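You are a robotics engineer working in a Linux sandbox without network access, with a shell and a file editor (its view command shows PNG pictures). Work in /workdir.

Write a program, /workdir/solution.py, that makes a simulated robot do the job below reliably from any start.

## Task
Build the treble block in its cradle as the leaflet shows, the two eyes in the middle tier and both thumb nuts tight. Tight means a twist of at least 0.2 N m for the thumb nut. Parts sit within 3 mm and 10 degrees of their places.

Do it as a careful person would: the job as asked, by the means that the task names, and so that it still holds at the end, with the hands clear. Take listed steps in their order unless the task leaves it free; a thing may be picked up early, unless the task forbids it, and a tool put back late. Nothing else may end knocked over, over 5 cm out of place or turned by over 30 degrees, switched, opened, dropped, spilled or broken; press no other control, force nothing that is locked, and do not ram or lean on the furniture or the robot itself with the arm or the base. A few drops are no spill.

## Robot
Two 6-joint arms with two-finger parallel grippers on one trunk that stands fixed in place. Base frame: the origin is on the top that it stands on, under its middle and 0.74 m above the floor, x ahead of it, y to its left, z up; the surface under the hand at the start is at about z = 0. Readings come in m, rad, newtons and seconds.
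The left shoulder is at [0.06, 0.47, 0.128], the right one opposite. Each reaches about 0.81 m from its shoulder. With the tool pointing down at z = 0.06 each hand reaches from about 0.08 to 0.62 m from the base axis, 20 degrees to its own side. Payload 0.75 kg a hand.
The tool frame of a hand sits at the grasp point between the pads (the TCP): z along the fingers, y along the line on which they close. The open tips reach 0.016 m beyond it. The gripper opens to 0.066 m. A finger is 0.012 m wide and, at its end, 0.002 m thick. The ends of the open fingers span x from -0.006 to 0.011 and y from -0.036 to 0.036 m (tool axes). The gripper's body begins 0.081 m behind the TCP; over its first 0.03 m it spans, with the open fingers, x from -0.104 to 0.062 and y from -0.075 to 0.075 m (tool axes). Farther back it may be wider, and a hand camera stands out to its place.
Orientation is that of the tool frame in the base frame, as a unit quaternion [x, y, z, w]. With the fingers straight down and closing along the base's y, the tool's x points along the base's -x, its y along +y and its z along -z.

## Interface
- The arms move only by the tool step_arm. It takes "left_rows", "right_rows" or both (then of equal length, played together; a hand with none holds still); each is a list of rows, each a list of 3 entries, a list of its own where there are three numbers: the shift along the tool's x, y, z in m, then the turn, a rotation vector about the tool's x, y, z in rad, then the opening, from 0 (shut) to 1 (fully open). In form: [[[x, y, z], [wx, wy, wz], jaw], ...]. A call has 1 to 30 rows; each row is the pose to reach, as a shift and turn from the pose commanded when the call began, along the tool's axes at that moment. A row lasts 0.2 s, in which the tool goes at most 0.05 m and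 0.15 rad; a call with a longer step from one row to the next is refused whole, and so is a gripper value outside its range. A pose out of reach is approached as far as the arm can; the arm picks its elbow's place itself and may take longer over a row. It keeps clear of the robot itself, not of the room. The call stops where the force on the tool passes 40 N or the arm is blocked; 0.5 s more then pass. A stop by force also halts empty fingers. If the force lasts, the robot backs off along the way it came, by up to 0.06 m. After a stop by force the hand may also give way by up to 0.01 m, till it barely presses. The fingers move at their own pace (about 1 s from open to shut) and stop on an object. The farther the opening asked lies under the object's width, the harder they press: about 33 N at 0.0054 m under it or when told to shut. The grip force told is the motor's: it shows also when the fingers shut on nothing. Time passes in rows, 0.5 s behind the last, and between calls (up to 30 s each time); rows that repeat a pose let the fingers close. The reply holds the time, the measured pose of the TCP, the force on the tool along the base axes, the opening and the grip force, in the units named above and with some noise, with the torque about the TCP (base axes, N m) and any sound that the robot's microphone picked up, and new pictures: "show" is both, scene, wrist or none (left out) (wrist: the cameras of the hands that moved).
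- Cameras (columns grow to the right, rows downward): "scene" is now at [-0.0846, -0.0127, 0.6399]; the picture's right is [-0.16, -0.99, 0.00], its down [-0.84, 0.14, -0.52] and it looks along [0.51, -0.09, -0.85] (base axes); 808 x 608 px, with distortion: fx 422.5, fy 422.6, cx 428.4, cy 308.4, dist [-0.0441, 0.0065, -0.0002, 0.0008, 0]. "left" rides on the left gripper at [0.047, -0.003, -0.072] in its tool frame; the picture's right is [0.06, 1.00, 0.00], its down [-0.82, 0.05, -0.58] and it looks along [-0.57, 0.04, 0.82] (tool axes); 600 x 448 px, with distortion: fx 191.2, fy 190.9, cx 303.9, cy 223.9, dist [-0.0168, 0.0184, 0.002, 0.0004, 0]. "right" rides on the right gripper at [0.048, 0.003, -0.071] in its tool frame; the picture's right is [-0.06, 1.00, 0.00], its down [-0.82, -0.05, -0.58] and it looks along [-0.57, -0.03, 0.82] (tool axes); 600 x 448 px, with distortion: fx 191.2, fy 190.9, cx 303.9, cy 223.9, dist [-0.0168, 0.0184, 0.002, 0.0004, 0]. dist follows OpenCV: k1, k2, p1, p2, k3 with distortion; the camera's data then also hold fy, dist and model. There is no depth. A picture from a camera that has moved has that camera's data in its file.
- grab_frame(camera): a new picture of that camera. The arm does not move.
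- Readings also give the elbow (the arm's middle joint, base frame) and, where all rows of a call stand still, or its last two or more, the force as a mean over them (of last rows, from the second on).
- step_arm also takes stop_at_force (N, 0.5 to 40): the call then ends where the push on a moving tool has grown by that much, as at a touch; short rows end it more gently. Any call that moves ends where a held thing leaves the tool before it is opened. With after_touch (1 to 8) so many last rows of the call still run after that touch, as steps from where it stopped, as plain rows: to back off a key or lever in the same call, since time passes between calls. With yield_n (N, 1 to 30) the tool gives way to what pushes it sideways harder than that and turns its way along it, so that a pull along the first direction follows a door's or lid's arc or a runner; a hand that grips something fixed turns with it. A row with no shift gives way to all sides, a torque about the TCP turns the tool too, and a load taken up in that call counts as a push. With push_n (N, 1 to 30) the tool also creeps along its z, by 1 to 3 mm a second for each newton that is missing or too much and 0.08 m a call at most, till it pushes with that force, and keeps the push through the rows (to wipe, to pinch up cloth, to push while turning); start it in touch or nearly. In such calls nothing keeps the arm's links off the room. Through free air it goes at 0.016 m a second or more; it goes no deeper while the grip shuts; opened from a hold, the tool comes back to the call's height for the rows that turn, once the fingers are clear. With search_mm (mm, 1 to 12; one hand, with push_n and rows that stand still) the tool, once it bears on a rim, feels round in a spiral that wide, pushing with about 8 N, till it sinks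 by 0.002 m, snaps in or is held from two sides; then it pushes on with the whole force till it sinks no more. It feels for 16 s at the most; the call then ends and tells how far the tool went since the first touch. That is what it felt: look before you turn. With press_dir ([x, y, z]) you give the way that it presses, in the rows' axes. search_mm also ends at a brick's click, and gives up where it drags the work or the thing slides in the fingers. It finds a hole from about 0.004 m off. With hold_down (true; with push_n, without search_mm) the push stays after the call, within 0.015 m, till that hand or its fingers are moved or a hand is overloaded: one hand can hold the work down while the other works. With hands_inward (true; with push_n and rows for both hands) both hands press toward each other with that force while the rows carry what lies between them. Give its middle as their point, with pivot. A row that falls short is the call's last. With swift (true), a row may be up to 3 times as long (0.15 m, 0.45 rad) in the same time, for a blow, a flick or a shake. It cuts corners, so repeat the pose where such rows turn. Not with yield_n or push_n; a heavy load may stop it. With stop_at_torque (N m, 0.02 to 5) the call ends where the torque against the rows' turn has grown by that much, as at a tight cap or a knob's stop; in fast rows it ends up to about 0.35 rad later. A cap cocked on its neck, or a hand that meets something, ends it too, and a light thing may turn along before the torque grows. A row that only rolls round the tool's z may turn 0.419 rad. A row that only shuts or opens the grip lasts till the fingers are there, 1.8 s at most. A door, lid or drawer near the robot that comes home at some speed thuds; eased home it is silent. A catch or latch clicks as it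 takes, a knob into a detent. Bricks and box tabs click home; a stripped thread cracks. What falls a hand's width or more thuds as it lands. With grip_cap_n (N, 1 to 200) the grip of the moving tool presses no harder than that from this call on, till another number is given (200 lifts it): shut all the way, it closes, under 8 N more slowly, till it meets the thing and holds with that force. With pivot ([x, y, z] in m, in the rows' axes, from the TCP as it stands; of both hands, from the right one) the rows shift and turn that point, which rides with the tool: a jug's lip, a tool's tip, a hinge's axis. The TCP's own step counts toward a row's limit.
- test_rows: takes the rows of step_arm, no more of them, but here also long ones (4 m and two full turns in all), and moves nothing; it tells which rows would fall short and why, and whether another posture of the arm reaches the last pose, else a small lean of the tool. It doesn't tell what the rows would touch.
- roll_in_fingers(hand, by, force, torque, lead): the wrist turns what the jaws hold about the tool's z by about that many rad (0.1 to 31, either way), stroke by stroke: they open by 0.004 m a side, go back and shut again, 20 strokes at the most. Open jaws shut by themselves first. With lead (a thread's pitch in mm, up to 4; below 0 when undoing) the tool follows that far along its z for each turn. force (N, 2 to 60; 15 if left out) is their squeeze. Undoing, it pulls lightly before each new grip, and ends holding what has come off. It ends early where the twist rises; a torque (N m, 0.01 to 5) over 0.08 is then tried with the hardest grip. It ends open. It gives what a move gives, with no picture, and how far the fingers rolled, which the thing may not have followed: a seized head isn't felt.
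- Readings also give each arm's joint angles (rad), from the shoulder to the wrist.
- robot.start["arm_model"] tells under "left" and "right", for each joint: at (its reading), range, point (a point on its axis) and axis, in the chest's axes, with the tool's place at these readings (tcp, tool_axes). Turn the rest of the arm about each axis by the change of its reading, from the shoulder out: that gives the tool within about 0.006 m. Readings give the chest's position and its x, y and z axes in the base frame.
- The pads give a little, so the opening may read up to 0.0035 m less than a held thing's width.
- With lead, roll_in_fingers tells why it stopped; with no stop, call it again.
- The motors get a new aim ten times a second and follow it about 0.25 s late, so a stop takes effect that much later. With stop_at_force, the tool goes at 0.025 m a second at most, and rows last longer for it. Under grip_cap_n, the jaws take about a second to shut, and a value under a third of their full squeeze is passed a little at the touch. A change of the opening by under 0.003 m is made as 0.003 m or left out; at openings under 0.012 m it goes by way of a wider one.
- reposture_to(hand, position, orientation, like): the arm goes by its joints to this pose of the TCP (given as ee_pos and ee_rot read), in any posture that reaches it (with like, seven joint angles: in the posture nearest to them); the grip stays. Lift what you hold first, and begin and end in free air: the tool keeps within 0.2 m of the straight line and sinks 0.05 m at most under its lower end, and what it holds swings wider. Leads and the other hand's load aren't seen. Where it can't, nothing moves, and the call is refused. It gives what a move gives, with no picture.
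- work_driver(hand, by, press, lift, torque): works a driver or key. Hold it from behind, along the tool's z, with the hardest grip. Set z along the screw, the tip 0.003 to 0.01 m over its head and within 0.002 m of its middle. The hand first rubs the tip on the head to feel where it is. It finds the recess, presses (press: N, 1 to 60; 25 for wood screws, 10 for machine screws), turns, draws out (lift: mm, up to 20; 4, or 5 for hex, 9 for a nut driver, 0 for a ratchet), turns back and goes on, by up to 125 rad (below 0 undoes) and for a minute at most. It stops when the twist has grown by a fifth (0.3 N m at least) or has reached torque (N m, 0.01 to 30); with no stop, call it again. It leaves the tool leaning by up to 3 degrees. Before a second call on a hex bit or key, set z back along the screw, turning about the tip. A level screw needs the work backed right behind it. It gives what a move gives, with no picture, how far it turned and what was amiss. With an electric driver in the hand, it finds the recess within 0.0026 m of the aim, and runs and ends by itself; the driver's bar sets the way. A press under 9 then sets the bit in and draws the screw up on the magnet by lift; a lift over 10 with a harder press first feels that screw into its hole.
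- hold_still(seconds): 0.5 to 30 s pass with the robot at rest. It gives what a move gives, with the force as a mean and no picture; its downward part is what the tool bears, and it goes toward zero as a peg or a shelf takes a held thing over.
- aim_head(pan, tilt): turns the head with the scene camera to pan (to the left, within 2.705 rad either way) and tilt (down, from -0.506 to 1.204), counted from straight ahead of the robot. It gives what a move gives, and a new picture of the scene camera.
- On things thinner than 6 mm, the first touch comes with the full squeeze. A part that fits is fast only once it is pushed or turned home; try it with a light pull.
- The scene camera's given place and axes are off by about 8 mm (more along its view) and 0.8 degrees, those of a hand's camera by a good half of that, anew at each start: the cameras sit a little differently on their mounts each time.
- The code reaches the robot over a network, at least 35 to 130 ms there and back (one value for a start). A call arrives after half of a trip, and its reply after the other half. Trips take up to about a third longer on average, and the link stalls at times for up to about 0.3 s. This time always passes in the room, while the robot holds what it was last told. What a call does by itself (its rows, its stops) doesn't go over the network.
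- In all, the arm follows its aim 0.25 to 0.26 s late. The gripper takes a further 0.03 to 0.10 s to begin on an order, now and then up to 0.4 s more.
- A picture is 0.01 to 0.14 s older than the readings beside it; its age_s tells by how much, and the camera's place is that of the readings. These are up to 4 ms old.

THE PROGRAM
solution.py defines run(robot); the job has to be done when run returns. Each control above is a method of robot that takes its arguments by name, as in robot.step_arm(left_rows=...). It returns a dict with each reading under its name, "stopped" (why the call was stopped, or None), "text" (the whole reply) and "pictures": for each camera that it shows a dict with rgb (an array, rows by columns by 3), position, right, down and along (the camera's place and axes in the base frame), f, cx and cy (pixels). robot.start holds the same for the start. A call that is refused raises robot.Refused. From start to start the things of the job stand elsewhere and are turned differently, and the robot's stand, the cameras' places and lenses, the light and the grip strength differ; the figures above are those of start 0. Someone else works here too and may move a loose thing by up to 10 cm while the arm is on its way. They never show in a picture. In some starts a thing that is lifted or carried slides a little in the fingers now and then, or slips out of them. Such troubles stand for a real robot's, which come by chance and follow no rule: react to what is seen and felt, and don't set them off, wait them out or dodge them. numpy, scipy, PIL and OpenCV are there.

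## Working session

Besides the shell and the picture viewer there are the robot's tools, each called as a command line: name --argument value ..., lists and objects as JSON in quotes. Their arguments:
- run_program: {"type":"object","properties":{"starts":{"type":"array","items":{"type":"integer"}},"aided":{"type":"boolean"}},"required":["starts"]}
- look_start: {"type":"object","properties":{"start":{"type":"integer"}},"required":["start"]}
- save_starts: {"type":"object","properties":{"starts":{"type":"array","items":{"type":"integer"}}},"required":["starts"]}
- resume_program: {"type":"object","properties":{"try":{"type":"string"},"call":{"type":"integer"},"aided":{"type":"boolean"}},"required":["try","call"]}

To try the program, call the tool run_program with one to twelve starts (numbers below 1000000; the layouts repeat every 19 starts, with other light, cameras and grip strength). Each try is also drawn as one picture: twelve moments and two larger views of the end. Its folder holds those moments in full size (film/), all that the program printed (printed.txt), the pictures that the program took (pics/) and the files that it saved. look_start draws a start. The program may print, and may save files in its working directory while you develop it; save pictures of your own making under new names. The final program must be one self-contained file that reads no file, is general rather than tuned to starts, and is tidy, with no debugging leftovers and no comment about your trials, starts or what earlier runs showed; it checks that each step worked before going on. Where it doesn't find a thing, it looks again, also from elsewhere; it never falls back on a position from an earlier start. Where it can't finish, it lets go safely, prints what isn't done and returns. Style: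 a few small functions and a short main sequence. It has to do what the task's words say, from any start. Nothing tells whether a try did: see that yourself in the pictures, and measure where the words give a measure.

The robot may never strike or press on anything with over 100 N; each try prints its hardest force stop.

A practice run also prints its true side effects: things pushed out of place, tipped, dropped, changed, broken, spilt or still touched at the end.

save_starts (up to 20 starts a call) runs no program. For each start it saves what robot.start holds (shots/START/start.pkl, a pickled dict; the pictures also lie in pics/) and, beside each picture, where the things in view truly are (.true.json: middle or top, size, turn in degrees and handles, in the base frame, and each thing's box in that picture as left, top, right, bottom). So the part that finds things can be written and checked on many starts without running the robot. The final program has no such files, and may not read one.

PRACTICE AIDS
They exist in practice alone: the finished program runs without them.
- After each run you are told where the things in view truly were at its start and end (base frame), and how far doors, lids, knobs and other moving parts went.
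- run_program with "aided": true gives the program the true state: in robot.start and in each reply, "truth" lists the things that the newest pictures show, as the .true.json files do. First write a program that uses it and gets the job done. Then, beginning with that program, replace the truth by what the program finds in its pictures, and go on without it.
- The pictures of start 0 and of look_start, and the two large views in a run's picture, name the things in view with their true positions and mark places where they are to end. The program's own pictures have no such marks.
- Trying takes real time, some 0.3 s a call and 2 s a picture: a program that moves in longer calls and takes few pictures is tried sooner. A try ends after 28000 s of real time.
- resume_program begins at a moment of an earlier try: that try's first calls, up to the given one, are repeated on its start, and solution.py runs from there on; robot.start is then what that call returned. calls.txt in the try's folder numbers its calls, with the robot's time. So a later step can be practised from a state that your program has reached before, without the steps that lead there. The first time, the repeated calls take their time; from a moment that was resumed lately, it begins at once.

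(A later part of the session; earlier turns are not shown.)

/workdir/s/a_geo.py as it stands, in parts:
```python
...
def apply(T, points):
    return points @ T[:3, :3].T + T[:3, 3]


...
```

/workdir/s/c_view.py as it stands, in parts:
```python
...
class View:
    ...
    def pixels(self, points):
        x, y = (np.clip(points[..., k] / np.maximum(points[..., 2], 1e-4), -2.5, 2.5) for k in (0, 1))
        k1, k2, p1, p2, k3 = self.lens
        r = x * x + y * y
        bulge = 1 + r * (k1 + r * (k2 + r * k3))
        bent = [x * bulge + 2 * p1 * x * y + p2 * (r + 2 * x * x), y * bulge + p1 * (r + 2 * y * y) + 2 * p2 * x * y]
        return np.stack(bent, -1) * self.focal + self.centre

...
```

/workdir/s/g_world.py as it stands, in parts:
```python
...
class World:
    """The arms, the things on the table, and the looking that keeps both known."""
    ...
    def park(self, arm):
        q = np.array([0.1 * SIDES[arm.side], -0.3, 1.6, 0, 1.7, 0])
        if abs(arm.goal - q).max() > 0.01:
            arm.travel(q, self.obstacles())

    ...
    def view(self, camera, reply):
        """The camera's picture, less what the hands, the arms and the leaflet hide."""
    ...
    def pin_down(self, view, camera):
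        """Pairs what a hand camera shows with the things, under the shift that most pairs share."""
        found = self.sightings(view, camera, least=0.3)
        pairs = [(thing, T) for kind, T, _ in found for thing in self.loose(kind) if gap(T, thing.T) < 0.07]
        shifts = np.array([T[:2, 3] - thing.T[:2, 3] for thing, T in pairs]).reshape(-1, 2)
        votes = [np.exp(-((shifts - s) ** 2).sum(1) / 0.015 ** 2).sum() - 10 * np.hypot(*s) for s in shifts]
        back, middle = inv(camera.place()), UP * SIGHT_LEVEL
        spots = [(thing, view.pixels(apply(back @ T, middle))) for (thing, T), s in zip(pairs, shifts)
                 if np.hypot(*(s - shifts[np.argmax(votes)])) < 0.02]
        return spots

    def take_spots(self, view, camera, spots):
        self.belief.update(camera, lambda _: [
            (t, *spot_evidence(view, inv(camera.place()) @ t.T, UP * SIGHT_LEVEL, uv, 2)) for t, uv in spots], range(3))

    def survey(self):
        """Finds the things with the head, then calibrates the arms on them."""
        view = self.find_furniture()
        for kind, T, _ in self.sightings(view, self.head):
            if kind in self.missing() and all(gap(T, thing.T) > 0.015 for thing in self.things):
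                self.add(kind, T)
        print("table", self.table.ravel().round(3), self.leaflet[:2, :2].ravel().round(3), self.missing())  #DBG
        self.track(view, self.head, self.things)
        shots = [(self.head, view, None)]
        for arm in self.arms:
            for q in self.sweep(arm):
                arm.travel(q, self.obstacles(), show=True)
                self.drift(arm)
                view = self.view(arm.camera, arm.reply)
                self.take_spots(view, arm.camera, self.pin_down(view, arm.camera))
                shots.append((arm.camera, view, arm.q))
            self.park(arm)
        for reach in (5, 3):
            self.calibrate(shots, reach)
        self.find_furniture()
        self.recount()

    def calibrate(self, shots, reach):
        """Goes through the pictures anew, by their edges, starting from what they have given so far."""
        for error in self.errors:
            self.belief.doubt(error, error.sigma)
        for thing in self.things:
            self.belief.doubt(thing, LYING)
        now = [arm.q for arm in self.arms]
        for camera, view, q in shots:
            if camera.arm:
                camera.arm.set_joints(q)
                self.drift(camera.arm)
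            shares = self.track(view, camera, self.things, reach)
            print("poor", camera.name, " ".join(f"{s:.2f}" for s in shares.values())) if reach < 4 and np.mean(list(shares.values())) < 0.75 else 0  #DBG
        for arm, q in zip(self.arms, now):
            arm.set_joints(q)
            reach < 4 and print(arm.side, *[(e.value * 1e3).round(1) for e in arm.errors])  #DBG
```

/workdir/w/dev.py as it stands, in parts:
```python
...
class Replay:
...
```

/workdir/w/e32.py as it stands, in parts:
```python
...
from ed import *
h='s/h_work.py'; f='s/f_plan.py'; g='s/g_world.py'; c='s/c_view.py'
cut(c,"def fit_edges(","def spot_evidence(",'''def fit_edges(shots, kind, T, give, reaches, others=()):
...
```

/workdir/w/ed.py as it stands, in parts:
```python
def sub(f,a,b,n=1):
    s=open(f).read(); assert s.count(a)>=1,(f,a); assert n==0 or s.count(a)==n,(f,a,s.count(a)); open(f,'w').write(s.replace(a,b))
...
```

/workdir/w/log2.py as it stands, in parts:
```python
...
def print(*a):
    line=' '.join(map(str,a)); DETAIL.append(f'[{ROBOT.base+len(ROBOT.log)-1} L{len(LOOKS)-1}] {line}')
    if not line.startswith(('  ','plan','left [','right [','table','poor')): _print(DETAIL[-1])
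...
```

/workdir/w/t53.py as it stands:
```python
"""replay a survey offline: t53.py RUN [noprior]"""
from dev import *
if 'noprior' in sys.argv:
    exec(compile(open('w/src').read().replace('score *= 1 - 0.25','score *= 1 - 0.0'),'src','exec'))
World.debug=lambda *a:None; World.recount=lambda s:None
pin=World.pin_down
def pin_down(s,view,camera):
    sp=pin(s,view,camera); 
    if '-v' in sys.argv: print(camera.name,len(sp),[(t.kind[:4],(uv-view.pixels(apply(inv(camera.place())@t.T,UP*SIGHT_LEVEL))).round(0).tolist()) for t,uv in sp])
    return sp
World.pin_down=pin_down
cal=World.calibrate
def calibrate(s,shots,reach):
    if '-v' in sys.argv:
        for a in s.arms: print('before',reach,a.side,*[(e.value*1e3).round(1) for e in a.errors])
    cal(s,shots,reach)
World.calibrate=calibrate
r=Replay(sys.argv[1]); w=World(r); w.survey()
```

```bash
cd /workdir && cat s/a_geo.py s/b_shapes.py; nproc; time python3 w/t53.py 041_start47 -v | cut -c1-260
```

```text
"""Builds the treble block in its cradle with two soft, roughly calibrated arms.

The head camera finds the parts. A sweep of the hand cameras then calibrates the arms, and every later
picture refines the arm, the parts and the grip in one filter. Lengths are in m; the shapes are in mm.
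"""
import itertools

import cv2
import numpy as np
from scipy.spatial.transform import Rotation

MM = 1e-3
UP = np.array([0, 0, 1.0])
SIDES = {"left": 1, "right": -1}


class Failure(Exception):
    """The job cannot be finished."""


class Trouble(Failure):
    """A step has not worked, but may be tried again."""


class Stopped(Trouble):
    """The robot has cut a move short."""


# ---------------------------------------------------------------- poses

def pose(R=np.eye(3), p=(0, 0, 0)):
    T = np.eye(4)
    T[:3, :3], T[:3, 3] = R, p
    return T


def turn(axis, angle):
    i, j = (axis + 1) % 3, (axis + 2) % 3
    R = np.eye(3)
    R[i, i] = R[j, j] = np.cos(angle)
    R[j, i] = np.sin(angle)
    R[i, j] = -R[j, i]
    return R


def flat(x=0, y=0, yaw=0, z=0):
    return pose(turn(2, yaw), (x, y, z))


def shifted(T, by):
    return pose(T[:3, :3], T[:3, 3] + by)


def inv(T):
    return pose(T[:3, :3].T, -T[:3, :3].T @ T[:3, 3])


def apply(T, points):
    return points @ T[:3, :3].T + T[:3, 3]


def twist(x):
    return pose(Rotation.from_rotvec(x[3:]).as_matrix(), x[:3])


def untwist(T):
    return np.r_[T[:3, 3], Rotation.from_matrix(T[:3, :3]).as_rotvec()]


def adjoint(T):
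    R = T[:3, :3]
    return np.block([[R, np.cross(T[:3, 3], R.T).T], [np.zeros((3, 3)), R]])


def yaw_of(T):
    return np.arctan2(T[1, 0], T[0, 0])


def tilt_of(T):
    return np.arccos(np.clip(T[2, 2], -1, 1))


def upright(T, z=0):
    return flat(T[0, 3], T[1, 3], yaw_of(T), z)


def spread(shift, angle):
    """Standard deviations of a pose from mm and mrad, each one number or three."""
    return np.r_[np.broadcast_to(shift, 3), np.broadcast_to(angle, 3)] * 1e-3


def gap(A, B):
    return np.hypot(*(A[:2, 3] - B[:2, 3]))


# ---------------------------------------------------------------- arm kinematics

UPPER_ARM, FOREARM, HAND = np.array([0.05955, 0, 0.3]), 0.3, 0.1997
LOWEST = np.array([-2.9, -1.7, 0.34, -2.9, 0.25, -2.95])
HIGHEST = np.array([2.9, 1.15, 2.9, 2.9, 2.14, 2.95])
FLANGE = turn(1, np.pi / 2)
DOWN = np.diag([-1.0, 1, -1])


def shoulder(side):
    return np.array([0.06, 0.47 * SIDES[side], 0.128])


def chain(q, side):
    """The tool's pose, and the axis of each joint with a point on it."""
    R0 = turn(2, q[0])
    R1 = R0 @ turn(1, q[1])
    R2 = R1 @ turn(1, q[2] - np.pi / 2)
    R3 = R2 @ turn(0, q[3])
    R5 = R3 @ turn(1, q[4]) @ turn(0, q[5])
    root = shoulder(side)
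    elbow = root + R1 @ UPPER_ARM
    wrist = elbow + R2[:, 0] * FOREARM
    axes = np.array([UP, R0[:, 1], R0[:, 1], R2[:, 0], R3[:, 1], R5[:, 0]])
    return pose(R5 @ FLANGE, wrist + R5[:, 0] * HAND), axes, np.array([root, root, elbow, wrist, wrist, wrist])


def forward(q, side):
    return chain(q, side)[0]


def inverse(T, side):
    """Joint angles for a tool pose, elbow up. Out of reach, the arm comes out fully stretched."""
    wrist = T[:3, 3] - T[:3, 2] * HAND - shoulder(side)
    upper, kink = np.linalg.norm(UPPER_ARM), np.arctan2(UPPER_ARM[0], UPPER_ARM[2])
    bend = np.arccos(np.clip((wrist @ wrist - upper ** 2 - FOREARM ** 2) / (2 * upper * FOREARM), -1, 1))
    q0 = np.arctan2(wrist[1], wrist[0])
    q1 = np.arctan2(np.hypot(*wrist[:2]), wrist[2]) - kink
    q1 -= np.arctan2(FOREARM * np.sin(bend), upper + FOREARM * np.cos(bend))
    M = (turn(2, q0) @ turn(1, q1 + bend + kink - np.pi / 2)).T @ T[:3, :3] @ FLANGE.T
    return np.array([q0, q1, bend + kink, np.arctan2(M[1, 0], -M[2, 0]),
                     np.arccos(np.clip(M[0, 0], -1, 1)), np.arctan2(M[0, 1], M[0, 2])])


def room_to_limits(q):
    return min((q - LOWEST).min(), (HIGHEST - q).min())


def weight_torques(q, side, borne=0.0):
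    """What the arm's own weight asks of each joint, N m, while so many newtons bear the fingertips."""
    T, axes, at = chain(q, side)
    links = ((1, 0.8, 0.25 * at[1] + 0.75 * at[2]), (2, 0.33, 0.65 * at[2] + 0.35 * at[3]),
             (3, 0.41, 0.16 * at[2] + 0.84 * at[3]), (5, 0.715, apply(T, np.array([-0.008, 0, -0.1]))),
             (5, -borne / 9.81, apply(T, np.array([0.002, 0, 0.01]))))
    torques = np.zeros(6)
    for joint, mass, middle in links:
        arm = middle - at[:joint + 1]
        torques[:joint + 1] += 9.81 * mass * (arm[:, 0] * axes[:joint + 1, 1] - arm[:, 1] * axes[:joint + 1, 0])
    return torques


# ---------------------------------------------------------------- shapes

def oval(a, b, power=2.0, x=0, y=0, span=np.pi, n=48):
    angle = np.linspace(-span, span, n, endpoint=span < np.pi)
    c, s = np.cos(angle), np.sin(angle)
    r = (abs(c) ** power + abs(s) ** power) ** (-1 / power)
    return np.c_[x + a * r * c, y + b * r * s]


def circle(r, x=0, y=0):
    return oval(r, r, 2, x, y)


def box(a, b, x=0):
    return np.array([[x + a, b], [x - a, b], [x - a, -b], [x + a, -b]], float)


def oval_end(a, b, power, cut):
    return oval(a, b, power, span=np.arctan2((1 - (cut / a) ** power) ** (1 / power), cut / a), n=33)


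class Prism:
    """An outline with holes, drawn up from z0 to z1, with points and tangents along its rims."""

    def __init__(self, loops, z0, z1, top, side=None, walls=None, foot=True):
        self.loops = [np.array(loop) * MM for loop in loops]
        self.z0, self.z1, self.top, self.side, self.walls = z0 * MM, z1 * MM, top, side, walls
        self.middle = (self.loops[0].min(0) + self.loops[0].max(0)) / 2
        self.radius = np.linalg.norm(self.loops[0] - self.middle, axis=1).max()
        rims = [self.rim(loop, self.z1) for loop in self.loops]
        self.rims = np.vstack(rims + [self.rim(self.loops[0], self.z0 + 0.7 * MM)] * foot)
        self.corner = self.middle - self.radius - 0.3 * MM
        solid = np.zeros((int(2 * self.radius / 1e-4) + 8,) * 2, np.uint8)
        cv2.fillPoly(solid, [np.round((loop - self.corner) / 1e-4).astype(np.int32) for loop in self.loops], 1)
        self.solid = cv2.erode(solid, np.ones((5, 5))) > 0

    @staticmethod
    def rim(loop, z):
        step = np.roll(loop, -1, 0) - loop
        length = np.linalg.norm(step, axis=1)
        run = np.r_[0, np.cumsum(length)]
        n = int(run[-1] / (1.5 * MM))
        at = (np.arange(n) + 0.5) * run[-1] / n
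        i = np.searchsorted(run, at) - 1
        along = step[i] / length[i, None]
        return np.c_[loop[i] + (at - run[i])[:, None] * along, np.full(n, z), along, np.zeros(n)]

    def outline(self, scale=1.0):
        """The outer loop at the top, then at the foot."""
        loop = self.middle + (self.loops[0] - self.middle) * scale
        return np.vstack([np.c_[loop, np.full(len(loop), z)] for z in (self.z1, self.z0)])

    def edges(self, eye):
        """Rows of point and tangent, with the upright edges as they show from the eye."""
        if not self.walls:
            return self.rims
        corners = self.loops[0]
        if self.walls == "round":
            d = eye[:2] - self.middle
            angle = np.arctan2(d[1], d[0]) + np.array([1, -1]) * np.arccos(min(1, self.radius / np.hypot(*d)))
            corners = self.middle + self.radius * np.c_[np.cos(angle), np.sin(angle)]
        z = np.arange(self.z0 + MM, self.z1, 1.5 * MM)
        lines = np.c_[np.repeat(corners, len(z), 0), np.tile(z, len(corners)), np.tile(UP, (len(z) * len(corners), 1))]
        return np.vstack([self.rims, lines])

    def hides(self, points, eye):
        """Whether the prism lies between each point and the eye."""
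        ray, off = eye - points + 1e-9, points[:, :2] - self.middle
        through = (np.array([[self.z0 + 1e-4], [self.z1 - 1e-4]]) - points[:, 2]) / ray[:, 2]
        square = (ray[:, :2] ** 2).sum(1)
        nearest = -(off * ray[:, :2]).sum(1) / square
        half = np.sqrt(np.maximum(nearest ** 2 - ((off ** 2).sum(1) - self.radius ** 2) / square, 0))
        enter = np.maximum(np.maximum(through.min(0), nearest - half), 0)
        leave = np.minimum(np.minimum(through.max(0), nearest + half), 1)
        hidden = leave > enter
        t = enter[hidden, None] + (leave - enter)[hidden, None] * np.linspace(0.04, 0.96, 9)
        cell = (points[hidden, None, :2] + t[..., None] * ray[hidden, None, :2] - self.corner) / 1e-4 + 0.5
        hidden[hidden] = self.solid[cell[..., 1].astype(int), cell[..., 0].astype(int)].any(1)
        return hidden


BOLT = 46
BOARD, CHEEK_TOP, POST_TOP, STUD_TOP = 12 * MM, 12 * MM, 96 * MM, 109 * MM


def make_shapes():
    plate = oval(63, 29, 2.78, n=96)
    holes = [box(5, 5, BOLT), box(5, 5, -BOLT), circle(6.5)]
    spacer = [oval_end(63, 29, 2.78, 35) - [BOLT, 0], box(5, 5)]
    jaw = np.vstack([oval_end(63.8, 29.8, 2.78, 30), [[30, 36], [80, 36], [80, -36], [30, -36]]])

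    def eye(inner, outer):
        x = outer + 14.4
        return [Prism([circle(outer, x), circle(inner, x)], 3.8, 12.6, "steel"),
                Prism([circle(outer - 2, x), circle(inner + 2, x)], 12.6, 14.7, "steel", foot=False),
                Prism(spacer, 0, 16.3, "steel", "mirror")]

    return {
        "cradle": [Prism([box(90, 55)], 0, 11.5, "board", "board")]
        + [Prism([jaw * s], 12, 18, "blue") for s in (1, -1)]
        + [Prism([circle(3.7, x, y)], 12, 12.3, None, foot=False) for x in (75.1, -75.1) for y in (44.1, -44.1)],
        "bolted cheek": [Prism([plate], 0, 11.1, "oak", "oak"), Prism([circle(6)], 12, 94.4, "post", "post", "round")]
        + [Prism([box(4.5, 4.5, x)], 12, 94, "post", "post", "flat") for x in (BOLT, -BOLT)]
        + [Prism([circle(3, x)], 94, 106.8, None, None, "round", False) for x in (BOLT, -BOLT)],
        "partition": [Prism([plate] + holes, 0, 9.3, "oak", "oak")],
        "strapped cheek": [Prism([plate], 0, 9.9, "oak", "oak"),
                           Prism([oval(55.5, 10.6, 7.5, n=96)] + holes, 10, 13.9, "steel", foot=False)],
        "wooden spacer": [Prism(spacer, 0, 16.3, "red", "red")],
        "small eye": eye(6.5, 14), "large eye": eye(13, 21),
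        "bush": [Prism([circle(9.7), circle(6.8)], 0, 16, "brass", "brass", "round")],
        "sheave": [Prism([circle(25.85), circle(10.75)], 0, 15.5, "dark", "dark")],
        "nut": [Prism([circle(12.4), circle(3.6)], 3, 13, "brass", "brass", "round")],
    }


SHAPES = make_shapes()
BODIES = {kind: np.vstack([prism.outline(scale) for prism in prisms for scale in (1, 0.7, 0.35)])
          for kind, prisms in SHAPES.items()}
ONE_WAY_UP = ("bolted cheek", "strapped cheek", "nut")
LOOKS_ALIKE = {"cradle": 2, "bolted cheek": 2, "partition": 2, "strapped cheek": 2, "wooden spacer": 1,
               "small eye": 1, "large eye": 1, "bush": 24, "sheave": 24, "nut": 24}  # times in a full turn
FINGER = ((16, -3.5, 8.5, 2), (0, -8, 13, 8), (-20, -14, 19, 17), (-40, -21, 26, 23), (-55, -26, 30, 24),
          (-81, -19, 24, 24))  # sections: z, x from, x to, thickness
HAND_BOXES = (((-19, -75, -108), (25, 75, -77)), ((24, -10, -90), (65, 10, -67)), ((-50, -22, -140), (25, 22, -85)),
              ((-104, -26, -140), (-50, 26, -92)), ((-30, -30, -230), (30, 30, -140)))


def hand_cloud():
    """Points on the fingers when shut, the way each moves as they open, and points on the rest of the hand."""
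    sections, fingers, body = np.array(FINGER[::-1], float), [], []
    for z in np.r_[16:-20:-3, -20:-82:-5]:
        x0, x1, thick = (np.interp(z, sections[:, 0], sections[:, k]) for k in (1, 2, 3))
        ring = box((x1 - x0) / 2, thick / 2, (x0 + x1) / 2) + [0, thick / 2]
        for a, b in zip(ring, np.roll(ring, 1, 0)):
            fingers += [[*p, z] for p in np.linspace(a, b, int(np.hypot(*(b - a)) / 5) + 1, endpoint=False)]
    for (low, high), step in zip(HAND_BOXES, (5, 5, 8, 8, 15)):
        grid = np.stack(np.meshgrid(*[np.linspace(a, b, (b - a) // step + 2) for a, b in zip(low, high)]), -1)
        body.append(grid[(np.isclose(grid, low) | np.isclose(grid, high)).any(-1)])
    fingers, body = np.array(fingers), np.vstack(body)
    points = np.vstack([fingers, fingers * [1, -1, 1], body]) * MM
    return points, np.outer(np.repeat([0.5, -0.5, 0], [len(fingers), len(fingers), len(body)]), [0, 1, 0])


HAND_POINTS, HAND_SPREAD = hand_cloud()

2
table [ 0.002 -0.648  0.758  0.629] [ 0.552 -0.228  0.552  0.192] []
left 0 []
left 1 [('wood', [-10.0, -21.0])]
left 5 [('wood', [6.0, -3.0]), ('wood', [8.0, -4.0]), ('crad', [3.0, -1.0]), ('larg', [10.0, -3.0]), ('bolt', [4.0, -1.0])]
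left 6 [('wood', [0.0, 0.0]), ('wood', [-0.0, 0.0]), ('crad', [-0.0, -1.0]), ('larg', [-0.0, -0.0]), ('stra', [-0.0, -0.0]), ('smal', [-0.0, -0.0])]
left 8 [('wood', [0.0, 1.0]), ('shea', [1.0, 1.0]), ('smal', [-0.0, 1.0]), ('part', [3.0, 0.0]), ('crad', [0.0, 0.0]), ('wood', [1.0, 1.0]), ('bolt', [-0.0, -0.0]), ('bush', [-0.0, 2.0])]
left 5 [('wood', [1.0, -1.0]), ('wood', [-0.0, -1.0]), ('crad', [-0.0, -2.0]), ('larg', [-1.0, -1.0]), ('bush', [-0.0, -1.0])]
left 6 [('crad', [0.0, 0.0]), ('wood', [2.0, -1.0]), ('part', [0.0, 1.0]), ('wood', [0.0, 0.0]), ('bolt', [0.0, -0.0]), ('shea', [0.0, 1.0])]
left 3 [('crad', [0.0, -2.0]), ('wood', [-2.0, -4.0]), ('shea', [-0.0, -2.0])]
left 4 [('crad', [1.0, -0.0]), ('shea', [0.0, -0.0]), ('shea', [0.0, -1.0]), ('stra', [1.0, -0.0])]
left 4 [('wood', [-0.0, 0.0]), ('wood', [0.0, 0.0]), ('stra', [0.0, 0.0]), ('bush', [0.0, 1.0])]
left 1 [('larg', [0.0, 0.0])]
right 2 [('nut', [-14.0, -6.0]), ('part', [-11.0, -21.0])]
right 3 [('part', [-3.0, -5.0]), ('part', [-3.0, -5.0]), ('shea', [-3.0, -1.0])]
right 6 [('shea', [4.0, 3.0]), ('part', [4.0, 0.0]), ('nut', [9.0, -1.0]), ('crad', [1.0, -0.0]), ('bush', [6.0, 3.0]), ('shea', [3.0, 2.0])]
right 6 [('nut', [-5.0, 2.0]), ('shea', [-5.0, 2.0]), ('shea', [-5.0, 1.0]), ('crad', [-4.0, 0.0]), ('nut', [-3.0, 0.0]), ('shea', [-6.0, 3.0])]
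right 7 [('wood', [0.0, 2.0]), ('shea', [1.0, 3.0]), ('stra', [-0.0, 2.0]), ('part', [-0.0, 1.0]), ('crad', [-0.0, 1.0]), ('shea', [0.0, 2.0]), ('bush', [0.0, 3.0])]
right 6 [('nut', [-0.0, 0.0]), ('crad', [-0.0, 0.0]), ('wood', [-1.0, 0.0]), ('shea', [0.0, 1.0]), ('bush', [-0.0, 0.0]), ('part', [-0.0, 1.0])]
right 5 [('crad', [0.0, -1.0]), ('wood', [0.0, -1.0]), ('part', [1.0, -0.0]), ('bush', [1.0, 0.0]), ('bolt', [1.0, -1.0])]
right 3 [('crad', [-1.0, 1.0]), ('smal', [-2.0, 2.0]), ('wood', [-0.0, 1.0])]
right 5 [('crad', [0.0, -0.0]), ('shea', [1.0, -0.0]), ('shea', [1.0, -1.0]), ('stra', [0.0, 0.0]), ('smal', [-7.0, -3.0])]
right 8 [('nut', [0.0, -0.0]), ('part', [1.0, 1.0]), ('nut', [0.0, 0.0]), ('shea', [0.0, 1.0]), ('shea', [0.0, 1.0]), ('wood', [-0.0, 1.0]), ('bush', [-0.0, 1.0]), ('part', [1.0, 1.0])]
right 4 [('nut', [-1.0, 1.0]), ('part', [-1.0, 1.0]), ('part', [-0.0, 0.0]), ('bush', [-1.0, 0.0])]
before 5 left [-0.1 -0.5  4.5 25.2 -0.6 -4.2] [ 0.  -0.3 -0.1  1.5 -3.1  0. ] [-0.6  1.  -0.4 -0.5  0.2  0.7] [ 0. -0. -0.  0.  0. -0.] [-1.   2.9  5.2 -3.1 -1.7 -1.1]
before 5 right [  6.5  -1.4  -1.8  20.8 -34.4  96.1] [ 0.  -0.1  0.1 -0.6  1.9  0. ] [-0.9 -0.8  0.4 -0.   0.  -1. ] [ 0.   0.   0.  -0.3  0.2 -0.1] [ 3.4 -2.5 -6.6  3.6  0.8  2.2]
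before 3 left [ -4.1  -5.5  14.2  31.5   4.8 -11.6] [ 0.   0.  -3.6  3.5 -7.4  0. ] [-1.1  1.1  0.1 -1.1  7.7  1.2] [ 0.2  0.3 -0.3  1.8  1.3 -1.2] [-2.   2.1  5.  -5.4  0.1  0.1]
before 3 right [  6.    2.8  -2.1  21.3 -38.7  95.3] [ 0.  -0.2  0.1 -1.3  1.3  0. ] [-1.2 -1.3  0.9 -1.9 -0.3 -1.4] [ 0.  -0.   0.  -1.3  0.8 -0.2] [ 3.3 -1.2 -7.3  7.2  0.3  1.9]
poor left 0.21 0.30 0.66
poor left 0.23 0.92 0.82 0.85 0.44 0.97
poor left 0.16 0.76 0.41 0.67 0.50 0.34 0.30 0.53
poor left 0.36 0.66 0.99 0.52 0.76 0.44 0.42 0.33 0.46
poor left 0.25 0.39 0.36 0.40 0.49 0.24 0.15
poor left 0.20 0.84 0.41 0.94 0.83 0.75
poor left 0.10 0.57 0.25 0.00
poor left 0.44 0.25 0.69
left [ -8.1   7.2   5.6  34.8   9.9 -11.5] [  0.   -1.1  -3.9  -6.2 -26.1   0. ] [-1.4  1.9  3.   2.9 13.4  1.6] [ 0.  -0.3  0.7 -2.4 -0.1  2.7] [-2.6  4.3  4.6 -1.7  4.8  3. ]
right [  4.6   3.2  -1.4  21.4 -39.7  95.3] [ 0.  -0.3  0.1 -2.4  1.4  0. ] [-1.2 -2.   0.8 -2.5 -0.8 -1.5] [ 0.   0.   0.  -1.1  0.9  0.6] [ 3.3 -1.2 -7.4  7.   0.3  2. ]
real	0m25.460s
user	0m31.226s
sys	0m0.473s
```

```bash
cd /workdir && cat > w/t55.py <<'E'
"""replay surveys offline with shot orders: t55.py RUN... """
from dev import *
import copy, io, contextlib
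World.debug=lambda *a:None; World.recount=lambda s:None
class Done(Exception): pass
pin=World.pin_down; N=[]
def pin_down(s,view,camera):
    sp=pin(s,view,camera); N.append(len(sp)); return sp
World.pin_down=pin_down
cal=World.calibrate
def calibrate(s,shots,reach):
    s.shots=shots; raise Done
World.calibrate=calibrate
tr=World.track; SH=[]
def track(s,view,camera,things,reach=4):
    sh=tr(s,view,camera,things,reach); SH.append((camera.name,list(sh.values())))
    if V and camera.arm: print('   ',reach,camera.name,np.round(list(sh.values()),2),(camera.arm.offsets.value*1e3).round(1),(camera.arm.base.value*1e3).round(1))
    return sh
World.track=track
V=False
for run in [a for a in sys.argv[1:] if a[0]!='-']:
    N.clear(); V=False
    r=Replay(run); w=World(r)
    try:
        with contextlib.redirect_stdout(io.StringIO()): w.survey()
    except Done: pass
    except Exception as e: print(run,'cannot replay',repr(e)); continue
    w.robot=None
    for a in w.arms: a.robot=None; a.reply=None
    for mode in ('asis','rich'):
        c=copy.deepcopy(w); shots=c.shots
        if mode=='rich': shots=[shots[0]]+[shots[1+k] for k in np.argsort(-np.array(N),kind='stable')]
        V='-v' in sys.argv
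        for reach in (5,3):
            SH.clear()
            with contextlib.redirect_stdout(sys.stdout if V else io.StringIO()): cal(c,shots,reach)
        out=[]
        for a in c.arms:
            al=np.concatenate([s for n,s in SH if n==a.side]); out.append('%s mean %.3f low %2d/%d'%(a.side[0],al.mean(),(al<.5).sum(),len(al))+' '+str((a.offsets.value*1e3).round(0)))
        print(run,mode,' | '.join(out),flush=True)
E
python3 w/t55.py 041_start47 -v | cut -c1-200 | grep -v ' right \['
```

```text
    5 left [0.86] [ -5.1  -9.9  -1.6  49.2  18.8 -18.3] [-0.5  0.8 -0.1 -0.   0.   0.6]
    5 left [0.91 0.35 0.64] [  0.2  -5.4  22.2  44.2   2.6 -21.7] [ 0.1  0.4 -0.8 -0.6  0.5 -0.1]
    5 left [0.68 0.85 0.64 0.59 0.43 0.86] [ -9.    5.7  12.8  35.   -2.2 -25.3] [-0.7  1.2  0.4 -1.4  2.5  0.7]
    5 left [0.96 0.88 0.97 0.98 0.56 0.9  0.61 0.84] [  1.9  -1.7  24.5  31.2  -8.7 -11.9] [-0.5  0.4  0.6  0.1  7.   0.7]
    5 left [0.68 0.97 0.98 0.99 0.96 0.8  0.95 0.89 0.83] [ -5.3  -7.1  23.4  33.5  -9.9 -15.7] [-0.8  0.9  0.4 -0.7  8.5  0.9]
    5 left [0.85 0.99 0.92 0.75 0.59 0.91 0.82] [ -6.4  -8.9  24.1  34.  -10.6 -16.1] [-0.8  0.8  0.4 -0.8  8.3  0.9]
    5 left [0.56 0.99 0.79 0.99 0.67 0.86] [ -8.4  -8.   14.1  33.8   3.3 -16.6] [-0.9  1.3 -0.1 -2.   8.2  1. ]
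    5 left [0.98 0.98 0.93 0.98 0.87] [ -5.5  -6.7  12.   31.9   5.4 -12.4] [-1.   1.   0.3 -1.3  7.8  1.2]
    5 left [0.97 0.95 0.97 0.85 0.96 1.   0.67 0.93] [ -4.9  -5.4  13.2  31.2   4.5 -11.5] [-1.1  0.9  0.3 -1.1  8.   1.2]
    5 left [1.   0.97 0.78 0.97 0.4  0.94] [ -5.2  -5.4  14.7  31.6   3.7 -11.7] [-1.1  0.9 -0.  -1.   8.2  1.2]
    5 left [1.   0.39 0.9 ] [ -5.1  -4.9  13.8  31.4   4.8 -11.5] [-1.1  0.9  0.3 -1.   8.1  1.2]
    3 left [0.86] [ -6.7 -18.4   6.5  51.5  25.3 -21.2] [-1.1  1.   0.3 -0.7  7.4  1.2]
    3 left [0.21 0.3  0.66] [ -5.9 -18.1  12.9  47.   24.8 -25.7] [-1.   1.   0.3 -0.7  7.4  1.1]
poor left 0.21 0.30 0.66
    3 left [0.23 0.92 0.82 0.85 0.44 0.97] [-2.2 -3.7  9.3 39.5 21.9 -7.7] [-1.3  0.9  0.4 -0.1  7.6  1.5]
poor left 0.23 0.92 0.82 0.85 0.44 0.97
    3 left [0.16 0.76 0.41 0.67 0.5  0.34 0.3  0.53] [-6.6 12.1 16.4 33.   5.1 -8.2] [-1.7  1.6  1.3  2.   7.   1.9]
poor left 0.16 0.76 0.41 0.67 0.50 0.34 0.30 0.53
    3 left [0.36 0.66 0.99 0.52 0.76 0.44 0.42 0.33 0.46] [ -8.7  17.7   6.2  35.1  12.1 -11.4] [-1.7  1.8  2.3  2.6  9.   1.9]
poor left 0.36 0.66 0.99 0.52 0.76 0.44 0.42 0.33 0.46
    3 left [0.25 0.39 0.36 0.4  0.49 0.24 0.15] [ -7.3  17.6   4.9  34.7  12.7 -10.3] [-1.6  1.8  2.6  2.4  9.1  1.8]
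poor left 0.25 0.39 0.36 0.40 0.49 0.24 0.15
    3 left [0.2  0.84 0.41 0.94 0.83 0.75] [ -8.6  16.    9.   34.4   7.2 -11.9] [-1.8  1.9  4.9  5.3  9.5  2.1]
poor left 0.20 0.84 0.41 0.94 0.83 0.75
    3 left [0.1  0.57 0.25 0.  ] [ -7.7  15.3   0.5  32.8  10.3 -10.9] [-1.7  1.8  4.5  5.2 10.6  1.9]
poor left 0.10 0.57 0.25 0.00
    3 left [0.97 0.87 0.96 0.82 0.95 1.   0.66 0.47] [ -6.8   8.1   4.3  33.9   9.7 -10.5] [-1.5  1.4  4.3  4.6 12.6  1.7]
    3 left [0.97 0.99 0.8  0.97 0.36 0.89] [ -7.3   7.2   4.4  34.4  11.8 -11.5] [-1.4  1.5  3.6  3.3 12.9  1.6]
    3 left [0.44 0.25 0.69] [ -7.3   8.1   5.   34.6   9.9 -11.7] [-1.4  1.4  3.2  3.2 13.2  1.6]
poor left 0.44 0.25 0.69
left [ -8.1   7.2   5.6  34.8   9.9 -11.5] [  0.   -1.1  -3.9  -6.2 -26.1   0. ] [-1.4  1.9  3.   2.9 13.4  1.6] [ 0.  -0.3  0.7 -2.4 -0.1  2.7] [-2.6  4.3  4.6 -1.7  4.8  3. ]
right [  4.6   3.2  -1.4  21.4 -39.7  95.3] [ 0.  -0.3  0.1 -2.4  1.4  0. ] [-1.2 -2.   0.8 -2.5 -0.8 -1.5] [ 0.   0.   0.  -1.1  0.9  0.6] [ 3.3 -1.2 -7.4  7.   0.3  2. ]
041_start47 asis l mean 0.576 low 29/61 [ -8.   7.   6.  35.  10. -12.] | r mean 0.945 low  0/68 [  5.   3.  -1.  21. -40.  95.]
    5 left [0.82 0.98 0.99 0.99 0.97 0.81 0.95 0.88 0.86] [-1.  -0.4  3.3 24.1  1.5 -6.7] [-0.6  0.9 -0.3 -0.4  0.2  0.7]
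    5 left [0.92 0.86 0.98 0.98 0.93 0.6  0.9  0.56 0.84] [ 0.9  1.5  1.9 23.4  0.7 -3.6] [-0.6  0.9 -0.2 -0.2  0.2  0.8]
    5 left [0.57 0.97 0.83 0.99 0.67 0.86] [-2.2  2.8 -0.2 26.3  2.6 -8.3] [-0.5  1.3  0.   0.   1.4  0.6]
    5 left [0.75 0.94 0.81 0.83 0.55 0.99] [-1.8  4.2 -1.7 25.4  3.7 -5.9] [-0.5  1.7 -0.1 -1.2  1.1  0.8]
    5 left [0.83 1.   0.92 0.76 0.62 0.9  0.85] [-3.   3.5 -1.4 26.   3.7 -6.6] [-0.6  1.8  0.2 -1.3  1.5  0.8]
    5 left [0.97 0.95 0.97 0.86 0.96 0.98 0.62 0.93] [-1.5  4.8 -2.4 25.4  4.2 -5.6] [-0.7  1.4  0.4 -1.2  1.7  0.9]
    5 left [1.   0.98 0.78 0.96 0.39 0.94] [-1.8  4.8 -1.7 25.9  4.2 -5.9] [-0.7  1.4  0.2 -1.4  2.   0.9]
    5 left [0.95 0.98 0.94 0.97 0.91] [-1.1  4.8 -2.1 25.8  4.9 -5.2] [-0.8  1.4  0.5 -1.4  2.   1. ]
    5 left [0.96 0.45 0.58] [-0.9  5.2 -2.4 25.9  4.7 -4.8] [-0.7  1.6  0.5 -1.1  2.   1. ]
    5 left [1.   0.38 0.96] [-0.9  5.5 -2.7 25.9  5.  -4.7] [-0.7  1.6  0.6 -1.2  2.   0.9]
    5 left [0.82] [-0.9  5.8 -3.  25.9  4.4 -4.5] [-0.7  1.7  0.6 -0.6  2.3  1. ]
    3 left [0.82 0.97 0.99 0.99 0.97 0.81 0.96 0.88 0.88] [-1.   5.4 -3.6 24.7  4.9 -5.6] [-0.7  1.7  0.6 -0.6  2.3  1. ]
    3 left [0.92 0.86 0.98 0.98 0.95 0.6  0.89 0.56 0.84] [ 0.2  6.7 -2.6 24.9  3.8 -3.7] [-0.8  1.6  0.7 -0.5  2.3  1. ]
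    3 left [0.55 0.97 0.85 0.99 0.68 0.86] [-2.2  6.5 -3.1 27.   4.8 -7.6] [-0.6  1.9  1.  -0.1  3.2  0.9]
    3 left [0.73 0.95 0.81 0.83 0.56 0.99] [-2.5  6.6 -3.6 25.9  5.4 -5.2] [-0.7  2.1  0.8 -1.2  2.8  0.9]
    3 left [0.83 1.   0.92 0.76 0.62 0.9  0.83] [-3.4  5.8 -2.7 26.4  5.  -5.7] [-0.7  2.1  1.1 -1.3  2.9  1. ]
    3 left [0.99 0.96 0.97 0.87 0.96 0.96 0.66 0.92] [-1.8  6.5 -3.1 26.   5.1 -5.1] [-0.8  1.6  1.2 -1.1  3.   1.1]
    3 left [1.   0.98 0.79 0.96 0.41 0.94] [-2.3  5.8 -1.2 26.5  4.3 -6. ] [-0.8  1.6  0.8 -1.3  3.1  1. ]
    3 left [0.95 0.98 0.94 0.97 0.91] [-1.6  5.7 -1.4 26.3  4.6 -5.2] [-0.8  1.6  1.  -1.3  3.   1.1]
    3 left [0.97 0.45 0.58] [-1.2  5.6 -1.5 26.1  4.3 -4.8] [-0.8  1.7  1.  -1.   2.7  1. ]
poor left 0.97 0.45 0.58
    3 left [1.   0.38 0.96] [-1.2  5.9 -1.8 26.1  4.5 -4.7] [-0.8  1.7  1.1 -1.1  2.6  1. ]
    3 left [0.82] [-1.1  6.2 -2.  26.   4.  -4.5] [-0.8  1.8  1.  -0.5  2.9  1.1]
left [-1.1  6.2 -2.  26.   4.  -4.5] [ 0.  -0.4 -1.   2.6 -3.   0. ] [-0.8  1.8  1.  -0.5  2.9  1.1] [-0.1  0.2 -0.  -1.1 -0.8 -0.2] [-1.1  2.1  5.8 -4.6 -1.8 -1.3]
right [  4.2   2.4  -1.1  21.2 -39.3  95.4] [ 0.  -0.2  0.1 -2.2  1.3  0. ] [-1.1 -1.6  0.8 -2.2 -0.3 -1.4] [-0.2 -0.2 -0.2  0.4 -0.4  0.7] [ 3.2 -1.2 -7.4  7.3  0.5  2.1]
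041_start47 rich l mean 0.853 low  3/63 [-1.  6. -2. 26.  4. -4.] | r mean 0.941 low  0/68 [  4.   2.  -1.  21. -39.  95.]
```

```bash
cd /workdir && ls runs | tr '\n' ' '; R=$(ls -d runs/03[5-9]* runs/04* | xargs -n1 basename); set -- $R; n=$#; echo; echo $n
A=$(echo $R | tr ' ' '\n' | awk 'NR%2==0' | tr '\n' ' '); B=$(echo $R | tr ' ' '\n' | awk 'NR%2==1' | tr '\n' ' ')
(OMP_NUM_THREADS=1 python3 w/t55.py $A > /tmp/a.txt 2>&1 &  OMP_NUM_THREADS=1 python3 w/t55.py $B > /tmp/b.txt 2>&1; wait); cat /tmp/a.txt /tmp/b.txt | sort | cut -c1-200
```

```text
002_start2 003_start2 004_start2 005_start0 006_start2 007_start3 008_start4 009_start4 010_start4 011_start4 012_start9 013_start4 014_start4 015_start4 016_start3 017_start19 017_start20 017_start21 017_start22 017_start23 017_start24 017_start25 017_start26 017_start27 017_start28 017_start29 017_start30 018_start4 019_start12 019_start4 020_start12 020_start4 021_start4 022_start12 023_start12 024_start12 025_start12 026_start12 027_start12 028_start35 028_start40 029_start41 029_start47 030_start41 031_start41 032_start41 033_start35 033_start47 034_start47 035_start114 035_start119 036_start129 036_start133 037_start115 037_start128 037_start130 037_start132 038_start130 039_start135 039_start137 039_start149 039_start151 040_start139 040_start140 040_start141 040_start142 040_start143 040_start144 041_start41 041_start47 
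21
                     ~~~~~^^^
           ^^^^^^^^^^^^^^^^^^^
    assert s.log[s.i][0]==name,(s.i,name,s.log[s.i][0])
    r=Replay(run); w=World(r)
  File "/workdir/w/dev.py", line 29, in call
  File "/workdir/w/t55.py", line 23, in <module>
  File "src", line 1158, in __init__
  File "src", line 722, in __init__
  File "src", line 742, in take_aim
035_start114 asis l mean 0.936 low  0/59 [ -3.   2. -12.  14.   2.  -8.] | r mean 0.927 low  0/78 [ -8.   5.  -5.  15. -11. -51.]
035_start114 rich l mean 0.934 low  0/59 [ -3.   1. -10.  14.   1.  -8.] | r mean 0.928 low  0/77 [ -8.   6.  -6.  15. -11. -51.]
035_start119 asis l mean 0.926 low  0/65 [-35.   5. -13.  78. -24.   1.] | r mean 0.910 low  0/82 [-24.  20.  -6.  39.  29.  35.]
035_start119 rich l mean 0.921 low  0/65 [-34.   2. -10.  78. -24.   1.] | r mean 0.908 low  1/82 [-24.  19.  -7.  39.  29.  36.]
036_start129 asis l mean 0.924 low  0/72 [-4. -4.  1. 26.  2. -3.] | r mean 0.927 low  0/72 [  7.  -3.  -4. -22. -11. -11.]
036_start129 rich l mean 0.921 low  0/72 [-3. -0. -7. 25.  2. -2.] | r mean 0.928 low  0/72 [  8.  -4.  -2. -23. -12. -12.]
036_start133 asis l mean 0.892 low  0/58 [ -4.   5. -16.  14.   4.  -3.] | r mean 0.941 low  0/73 [ -5.   6.  -4.  15. -11. -35.]
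036_start133 rich l mean 0.909 low  0/58 [ -4.   0. -12.  14.   3.  -3.] | r mean 0.940 low  0/73 [ -6.   7.  -4.  15. -11. -35.]
037_start115 asis l mean 0.861 low  0/85 [-37.   6.  -6.  86. -12. -81.] | r mean 0.855 low  0/65 [-19.   6.  -0.  41.  26.  34.]
037_start115 rich l mean 0.855 low  0/85 [-38.   8.  -7.  86. -11. -80.] | r mean 0.858 low  0/65 [-19.   7.  -1.  41.  26.  34.]
037_start128 asis l mean 0.861 low  2/53 [-26.   8. -10.  56. -44.  25.] | r mean 0.944 low  0/81 [-40.  -2. -11. 105.  22. -25.]
037_start128 rich l mean 0.875 low  0/53 [-26.   6. -13.  54. -43.  26.] | r mean 0.946 low  0/80 [-40.  -6. -11. 105.  23. -26.]
037_start130 asis l mean 0.878 low  0/58 [-17.   6. -17.  35.  -9.  24.] | r mean 0.839 low  2/84 [ -7.   7.   3.   4.  16. -48.]
037_start130 rich l mean 0.872 low  0/58 [-17.   8. -17.  35.  -9.  24.] | r mean 0.840 low  0/82 [ -7.   8.   2.   4.  16. -48.]
037_start132 asis l mean 0.840 low  1/58 [-29.  -0.  -1.  56. -25. -30.] | r mean 0.938 low  0/79 [ -5.   1.   3. -27.  38.   4.]
037_start132 rich l mean 0.843 low  0/58 [-29.  -1.  -2.  56. -24. -30.] | r mean 0.941 low  0/78 [ -5.   2.   2. -27.  38.   4.]
039_start135 asis l mean 0.844 low  1/73 [ -0.   6.  -9.  -4.  11. -36.] | r mean 0.932 low  0/65 [-12.   1.  -4.  37.  10. -47.]
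039_start135 rich l mean 0.850 low  2/73 [ -0.  10. -11.  -4.  12. -36.] | r mean 0.936 low  0/65 [-13.  -1.  -0.  37.   9. -48.]
039_start149 asis l mean 0.892 low  2/58 [-19.  -2.  -7.  35. -14.  26.] | r mean 0.955 low  0/78 [-11.   4.   7.   4.  13. -41.]
039_start149 rich l mean 0.904 low  0/58 [-19.   9. -15.  35. -11.  28.] | r mean 0.956 low  0/78 [-10.   4.   7.   4.  13. -41.]
040_start139 asis l mean 0.918 low  0/70 [ 20.   1.  -6. -32.  35.  34.] | r mean 0.914 low  0/83 [ 3.  5. -4. 12. -8. 88.]
040_start139 rich l mean 0.917 low  0/70 [ 20.   3.  -5. -31.  36.  34.] | r mean 0.912 low  0/82 [ 3.  5. -4. 13. -7. 88.]
040_start141 asis l mean 0.860 low  1/62 [-19.   5.  -9.  55.  11.  12.] | r mean 0.936 low  0/70 [  3.   3.  -9. -15.  17.  35.]
040_start141 rich l mean 0.859 low  0/62 [-19.   6. -10.  55.  11.  12.] | r mean 0.940 low  0/70 [  3.   2.  -9. -15.  17.  35.]
040_start143 asis l mean 0.925 low  0/61 [ -7.   3.  -6.  37.  16. -48.] | r mean 0.899 low  0/73 [  8.   1.  -4. -13. -24.  21.]
040_start143 rich l mean 0.924 low  0/60 [ -7.   5.  -6.  38.  16. -49.] | r mean 0.897 low  0/73 [  8.  -0.  -5. -12. -24.  20.]
041_start41 asis l mean 0.916 low  0/65 [  8.  10.  -9. -15.   9. -29.] | r mean 0.948 low  0/77 [-12.  -1.  -5.  60. -12.  12.]
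041_start41 rich l mean 0.912 low  0/65 [  8.  10.  -7. -15.   9. -28.] | r mean 0.950 low  0/76 [-12.  -2.  -5.  60. -12.  12.]
AssertionError: (1, 'reposture_to', 'step_arm')
Traceback (most recent call last):
```

```bash
cd /workdir && python3 - <<'E'
import sys; sys.path.insert(0,'w')
from ed import *
f='s/g_world.py'
sub(f,'''        shots = [(self.head, view, None)]
''','''        shots = [(len(self.things), self.head, view, None)]
''')
sub(f,'''                self.take_spots(view, arm.camera, self.pin_down(view, arm.camera))
                shots.append((arm.camera, view, arm.q))
            self.park(arm)
''','''                spots = self.pin_down(view, arm.camera)
                self.take_spots(view, arm.camera, spots)
                shots.append((len(spots), arm.camera, view, arm.q))
            self.park(arm)
        shots.sort(key=lambda shot: -shot[0])  # a picture with little in it misleads while little is known
''')
sub(f,'''        for camera, view, q in shots:
            if camera.arm:''','''        for _, camera, view, q in shots:
            if camera.arm:''')
sub(f,'''        spots = [(thing, view.pixels(apply(back @ T, middle))) for (thing, T), s in zip(pairs, shifts)
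                 if np.hypot(*(s - shifts[np.argmax(votes)])) < 0.02]
        return spots
''','''        return [(thing, view.pixels(apply(back @ T, middle))) for (thing, T), s in zip(pairs, shifts)
                if np.hypot(*(s - shifts[np.argmax(votes)])) < 0.02]
''')
E
cat w/ed.py; for r in 039_start137 039_start151 040_start140 040_start142 040_start144 041_start47; do echo == $r; python3 w/t53.py $r | cut -c1-170; done
```

```text
def sub(f,a,b,n=1):
    s=open(f).read(); assert s.count(a)>=1,(f,a); assert n==0 or s.count(a)==n,(f,a,s.count(a)); open(f,'w').write(s.replace(a,b))
def cut(f,a,b,new):
    s=open(f).read(); i=s.index(a); j=s.index(b,i) if b else len(s); open(f,'w').write(s[:i]+new+s[j:])
== 039_start137
table [ 0.002 -0.553  0.747  0.714] [ 0.542 -0.087  0.542  0.333] []
poor left 0.76 0.72 0.54 0.92
left [ 3.7  2.2  5.2 -9.9  8.1  0.9] [ 0.  -0.  -0.3 -0.6 -3.2  0. ] [ 0.7  1.6  0.6  0.1 -2.8 -0.5] [ 0.2  0.2 -0.1  0.6 -0.2 -0.1] [ 2.8  0.8 -2.6 -0.3 -0.3 -0.3]
right [ 17.   -0.3 -12.  -49.4  30.4  -3.3] [ 0.  -0.5 -0.   3.9 -2.   0. ] [-0.2  0.4  0.4 -0.4 10.3  0.1] [ 0.1 -0.1  0.   0.2  0.2 -0.8] [ 9.5  0.1  5.8 -2.2  2.1  0.2
== 039_start151
table [ 0.002 -0.71   0.792  0.578] [ 0.593 -0.293  0.593  0.127] []
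left [-31.6   1.4  -0.5  56.1 -24.5 -20.7] [ 0.  -0.2  0.1 -2.3 -4.9  0. ] [-1.2 -0.9  0.5  4.3  4.9  0.7] [-0.2 -0.3  0.  -0.3 -1.5  1.8] [ 0.7  5.1 -2.3  7.6  3.1  1.6]
right [ -3.9  -1.3   3.9 -26.3  35.8  -4. ] [ 0.  -0.1  0.8 -1.4  1.9  0. ] [-0.7 -0.7  0.5 -2.2  0.3 -0.9] [-0.2 -0.6  0.1 -0.8  0.8  0.6] [-2.6  1.  -5.1  7.4 -2.  -1.5
== 040_start140
table [ 0.002 -0.66   0.798  0.609] [ 0.593 -0.221  0.593  0.198] []
left [-14.1   3.5   0.6  53.4  -1.9 -20. ] [ 0.  -0.1 -0.3 -2.5 -2.5  0. ] [-0.2 -1.1 -1.6  3.6 -2.  -0.2] [ 0.1  0.2 -0.1  0.5 -0.3 -0.6] [-0.9  2.7 -6.7  2.4  0.2 -0.2]
right [ 15.9   4.2  -0.1 -31.  -32.4 -31.4] [ 0.   0.   0.1 -0.  -2.5  0. ] [-2.1  0.1 -1.  -2.7 -4.2 -2. ] [-0.1 -0.   0.1 -0.8 -0.5  0.1] [ 1.3 -0.  -3.  -4.9 -1.7 -2.1
== 040_start142
table [ 0.002 -0.64   0.742  0.62 ] [ 0.538 -0.232  0.538  0.188] []
left [-3.3  6.7 -2.1 25.8  1.5 -9.6] [ 0.  -0.8 -0.4  1.1 -1.3  0. ] [-1.2  1.6  1.4  1.4  2.9  1.4] [-0.   0.  -0.1  0.1 -0.4  0.1] [-1.4 -1.5 -0.1 -3.3  4.3  2.8]
right [  3.8   1.2  -1.9  21.2 -36.9  97.1] [ 0.  -0.1 -0.2  1.6  1.8  0. ] [-2.5 -1.7  0.2 -1.8 -0.9 -2.9] [-0.1  0.3 -0.2  0.4  0.1  0.2] [-1.4  0.  -0.2  0.4 -3.   0.2
== 040_start144
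table [ 0.002 -0.643  0.765  0.621] [ 0.563 -0.227  0.563  0.192] []
left [  4.    3.  -13.6 -20.3   7.7  -6.9] [ 0.  -0.2  0.3 -1.  -1.6  0. ] [ 2.6  2.3 -0.7  1.2  2.  -2.4] [ 0.2 -0.   0.   0.1  0.7 -1.4] [-2.8  7.1  1.5 -7.6  2.6  2.1]
right [  0.4   8.8  -2.9 -23.8   5.2 -78.2] [ 0.  -0.5  0.9  2.2  3.7  0. ] [ 1.9 -0.8  1.4 -3.5 -3.9  1.9] [-0.2 -0.  -0.1  0.4 -0.9 -1. ] [-0.4 -0.9 -5.  -4.8 10.8  6.2
== 041_start47
table [ 0.002 -0.648  0.758  0.629] [ 0.552 -0.228  0.552  0.192] []
poor left 0.97 0.45 0.58
left [-1.1  6.2 -2.  26.   4.  -4.5] [ 0.  -0.4 -1.   2.6 -3.   0. ] [-0.8  1.8  1.  -0.5  2.9  1.1] [-0.1  0.2 -0.  -1.1 -0.8 -0.2] [-1.1  2.1  5.8 -4.6 -1.8 -1.3]
right [  4.2   2.4  -1.1  21.2 -39.3  95.4] [ 0.  -0.2  0.1 -2.2  1.3  0. ] [-1.1 -1.6  0.8 -2.2 -0.3 -1.4] [-0.2 -0.2 -0.2  0.4 -0.4  0.7] [ 3.2 -1.2 -7.4  7.3  0.5  2.1
```

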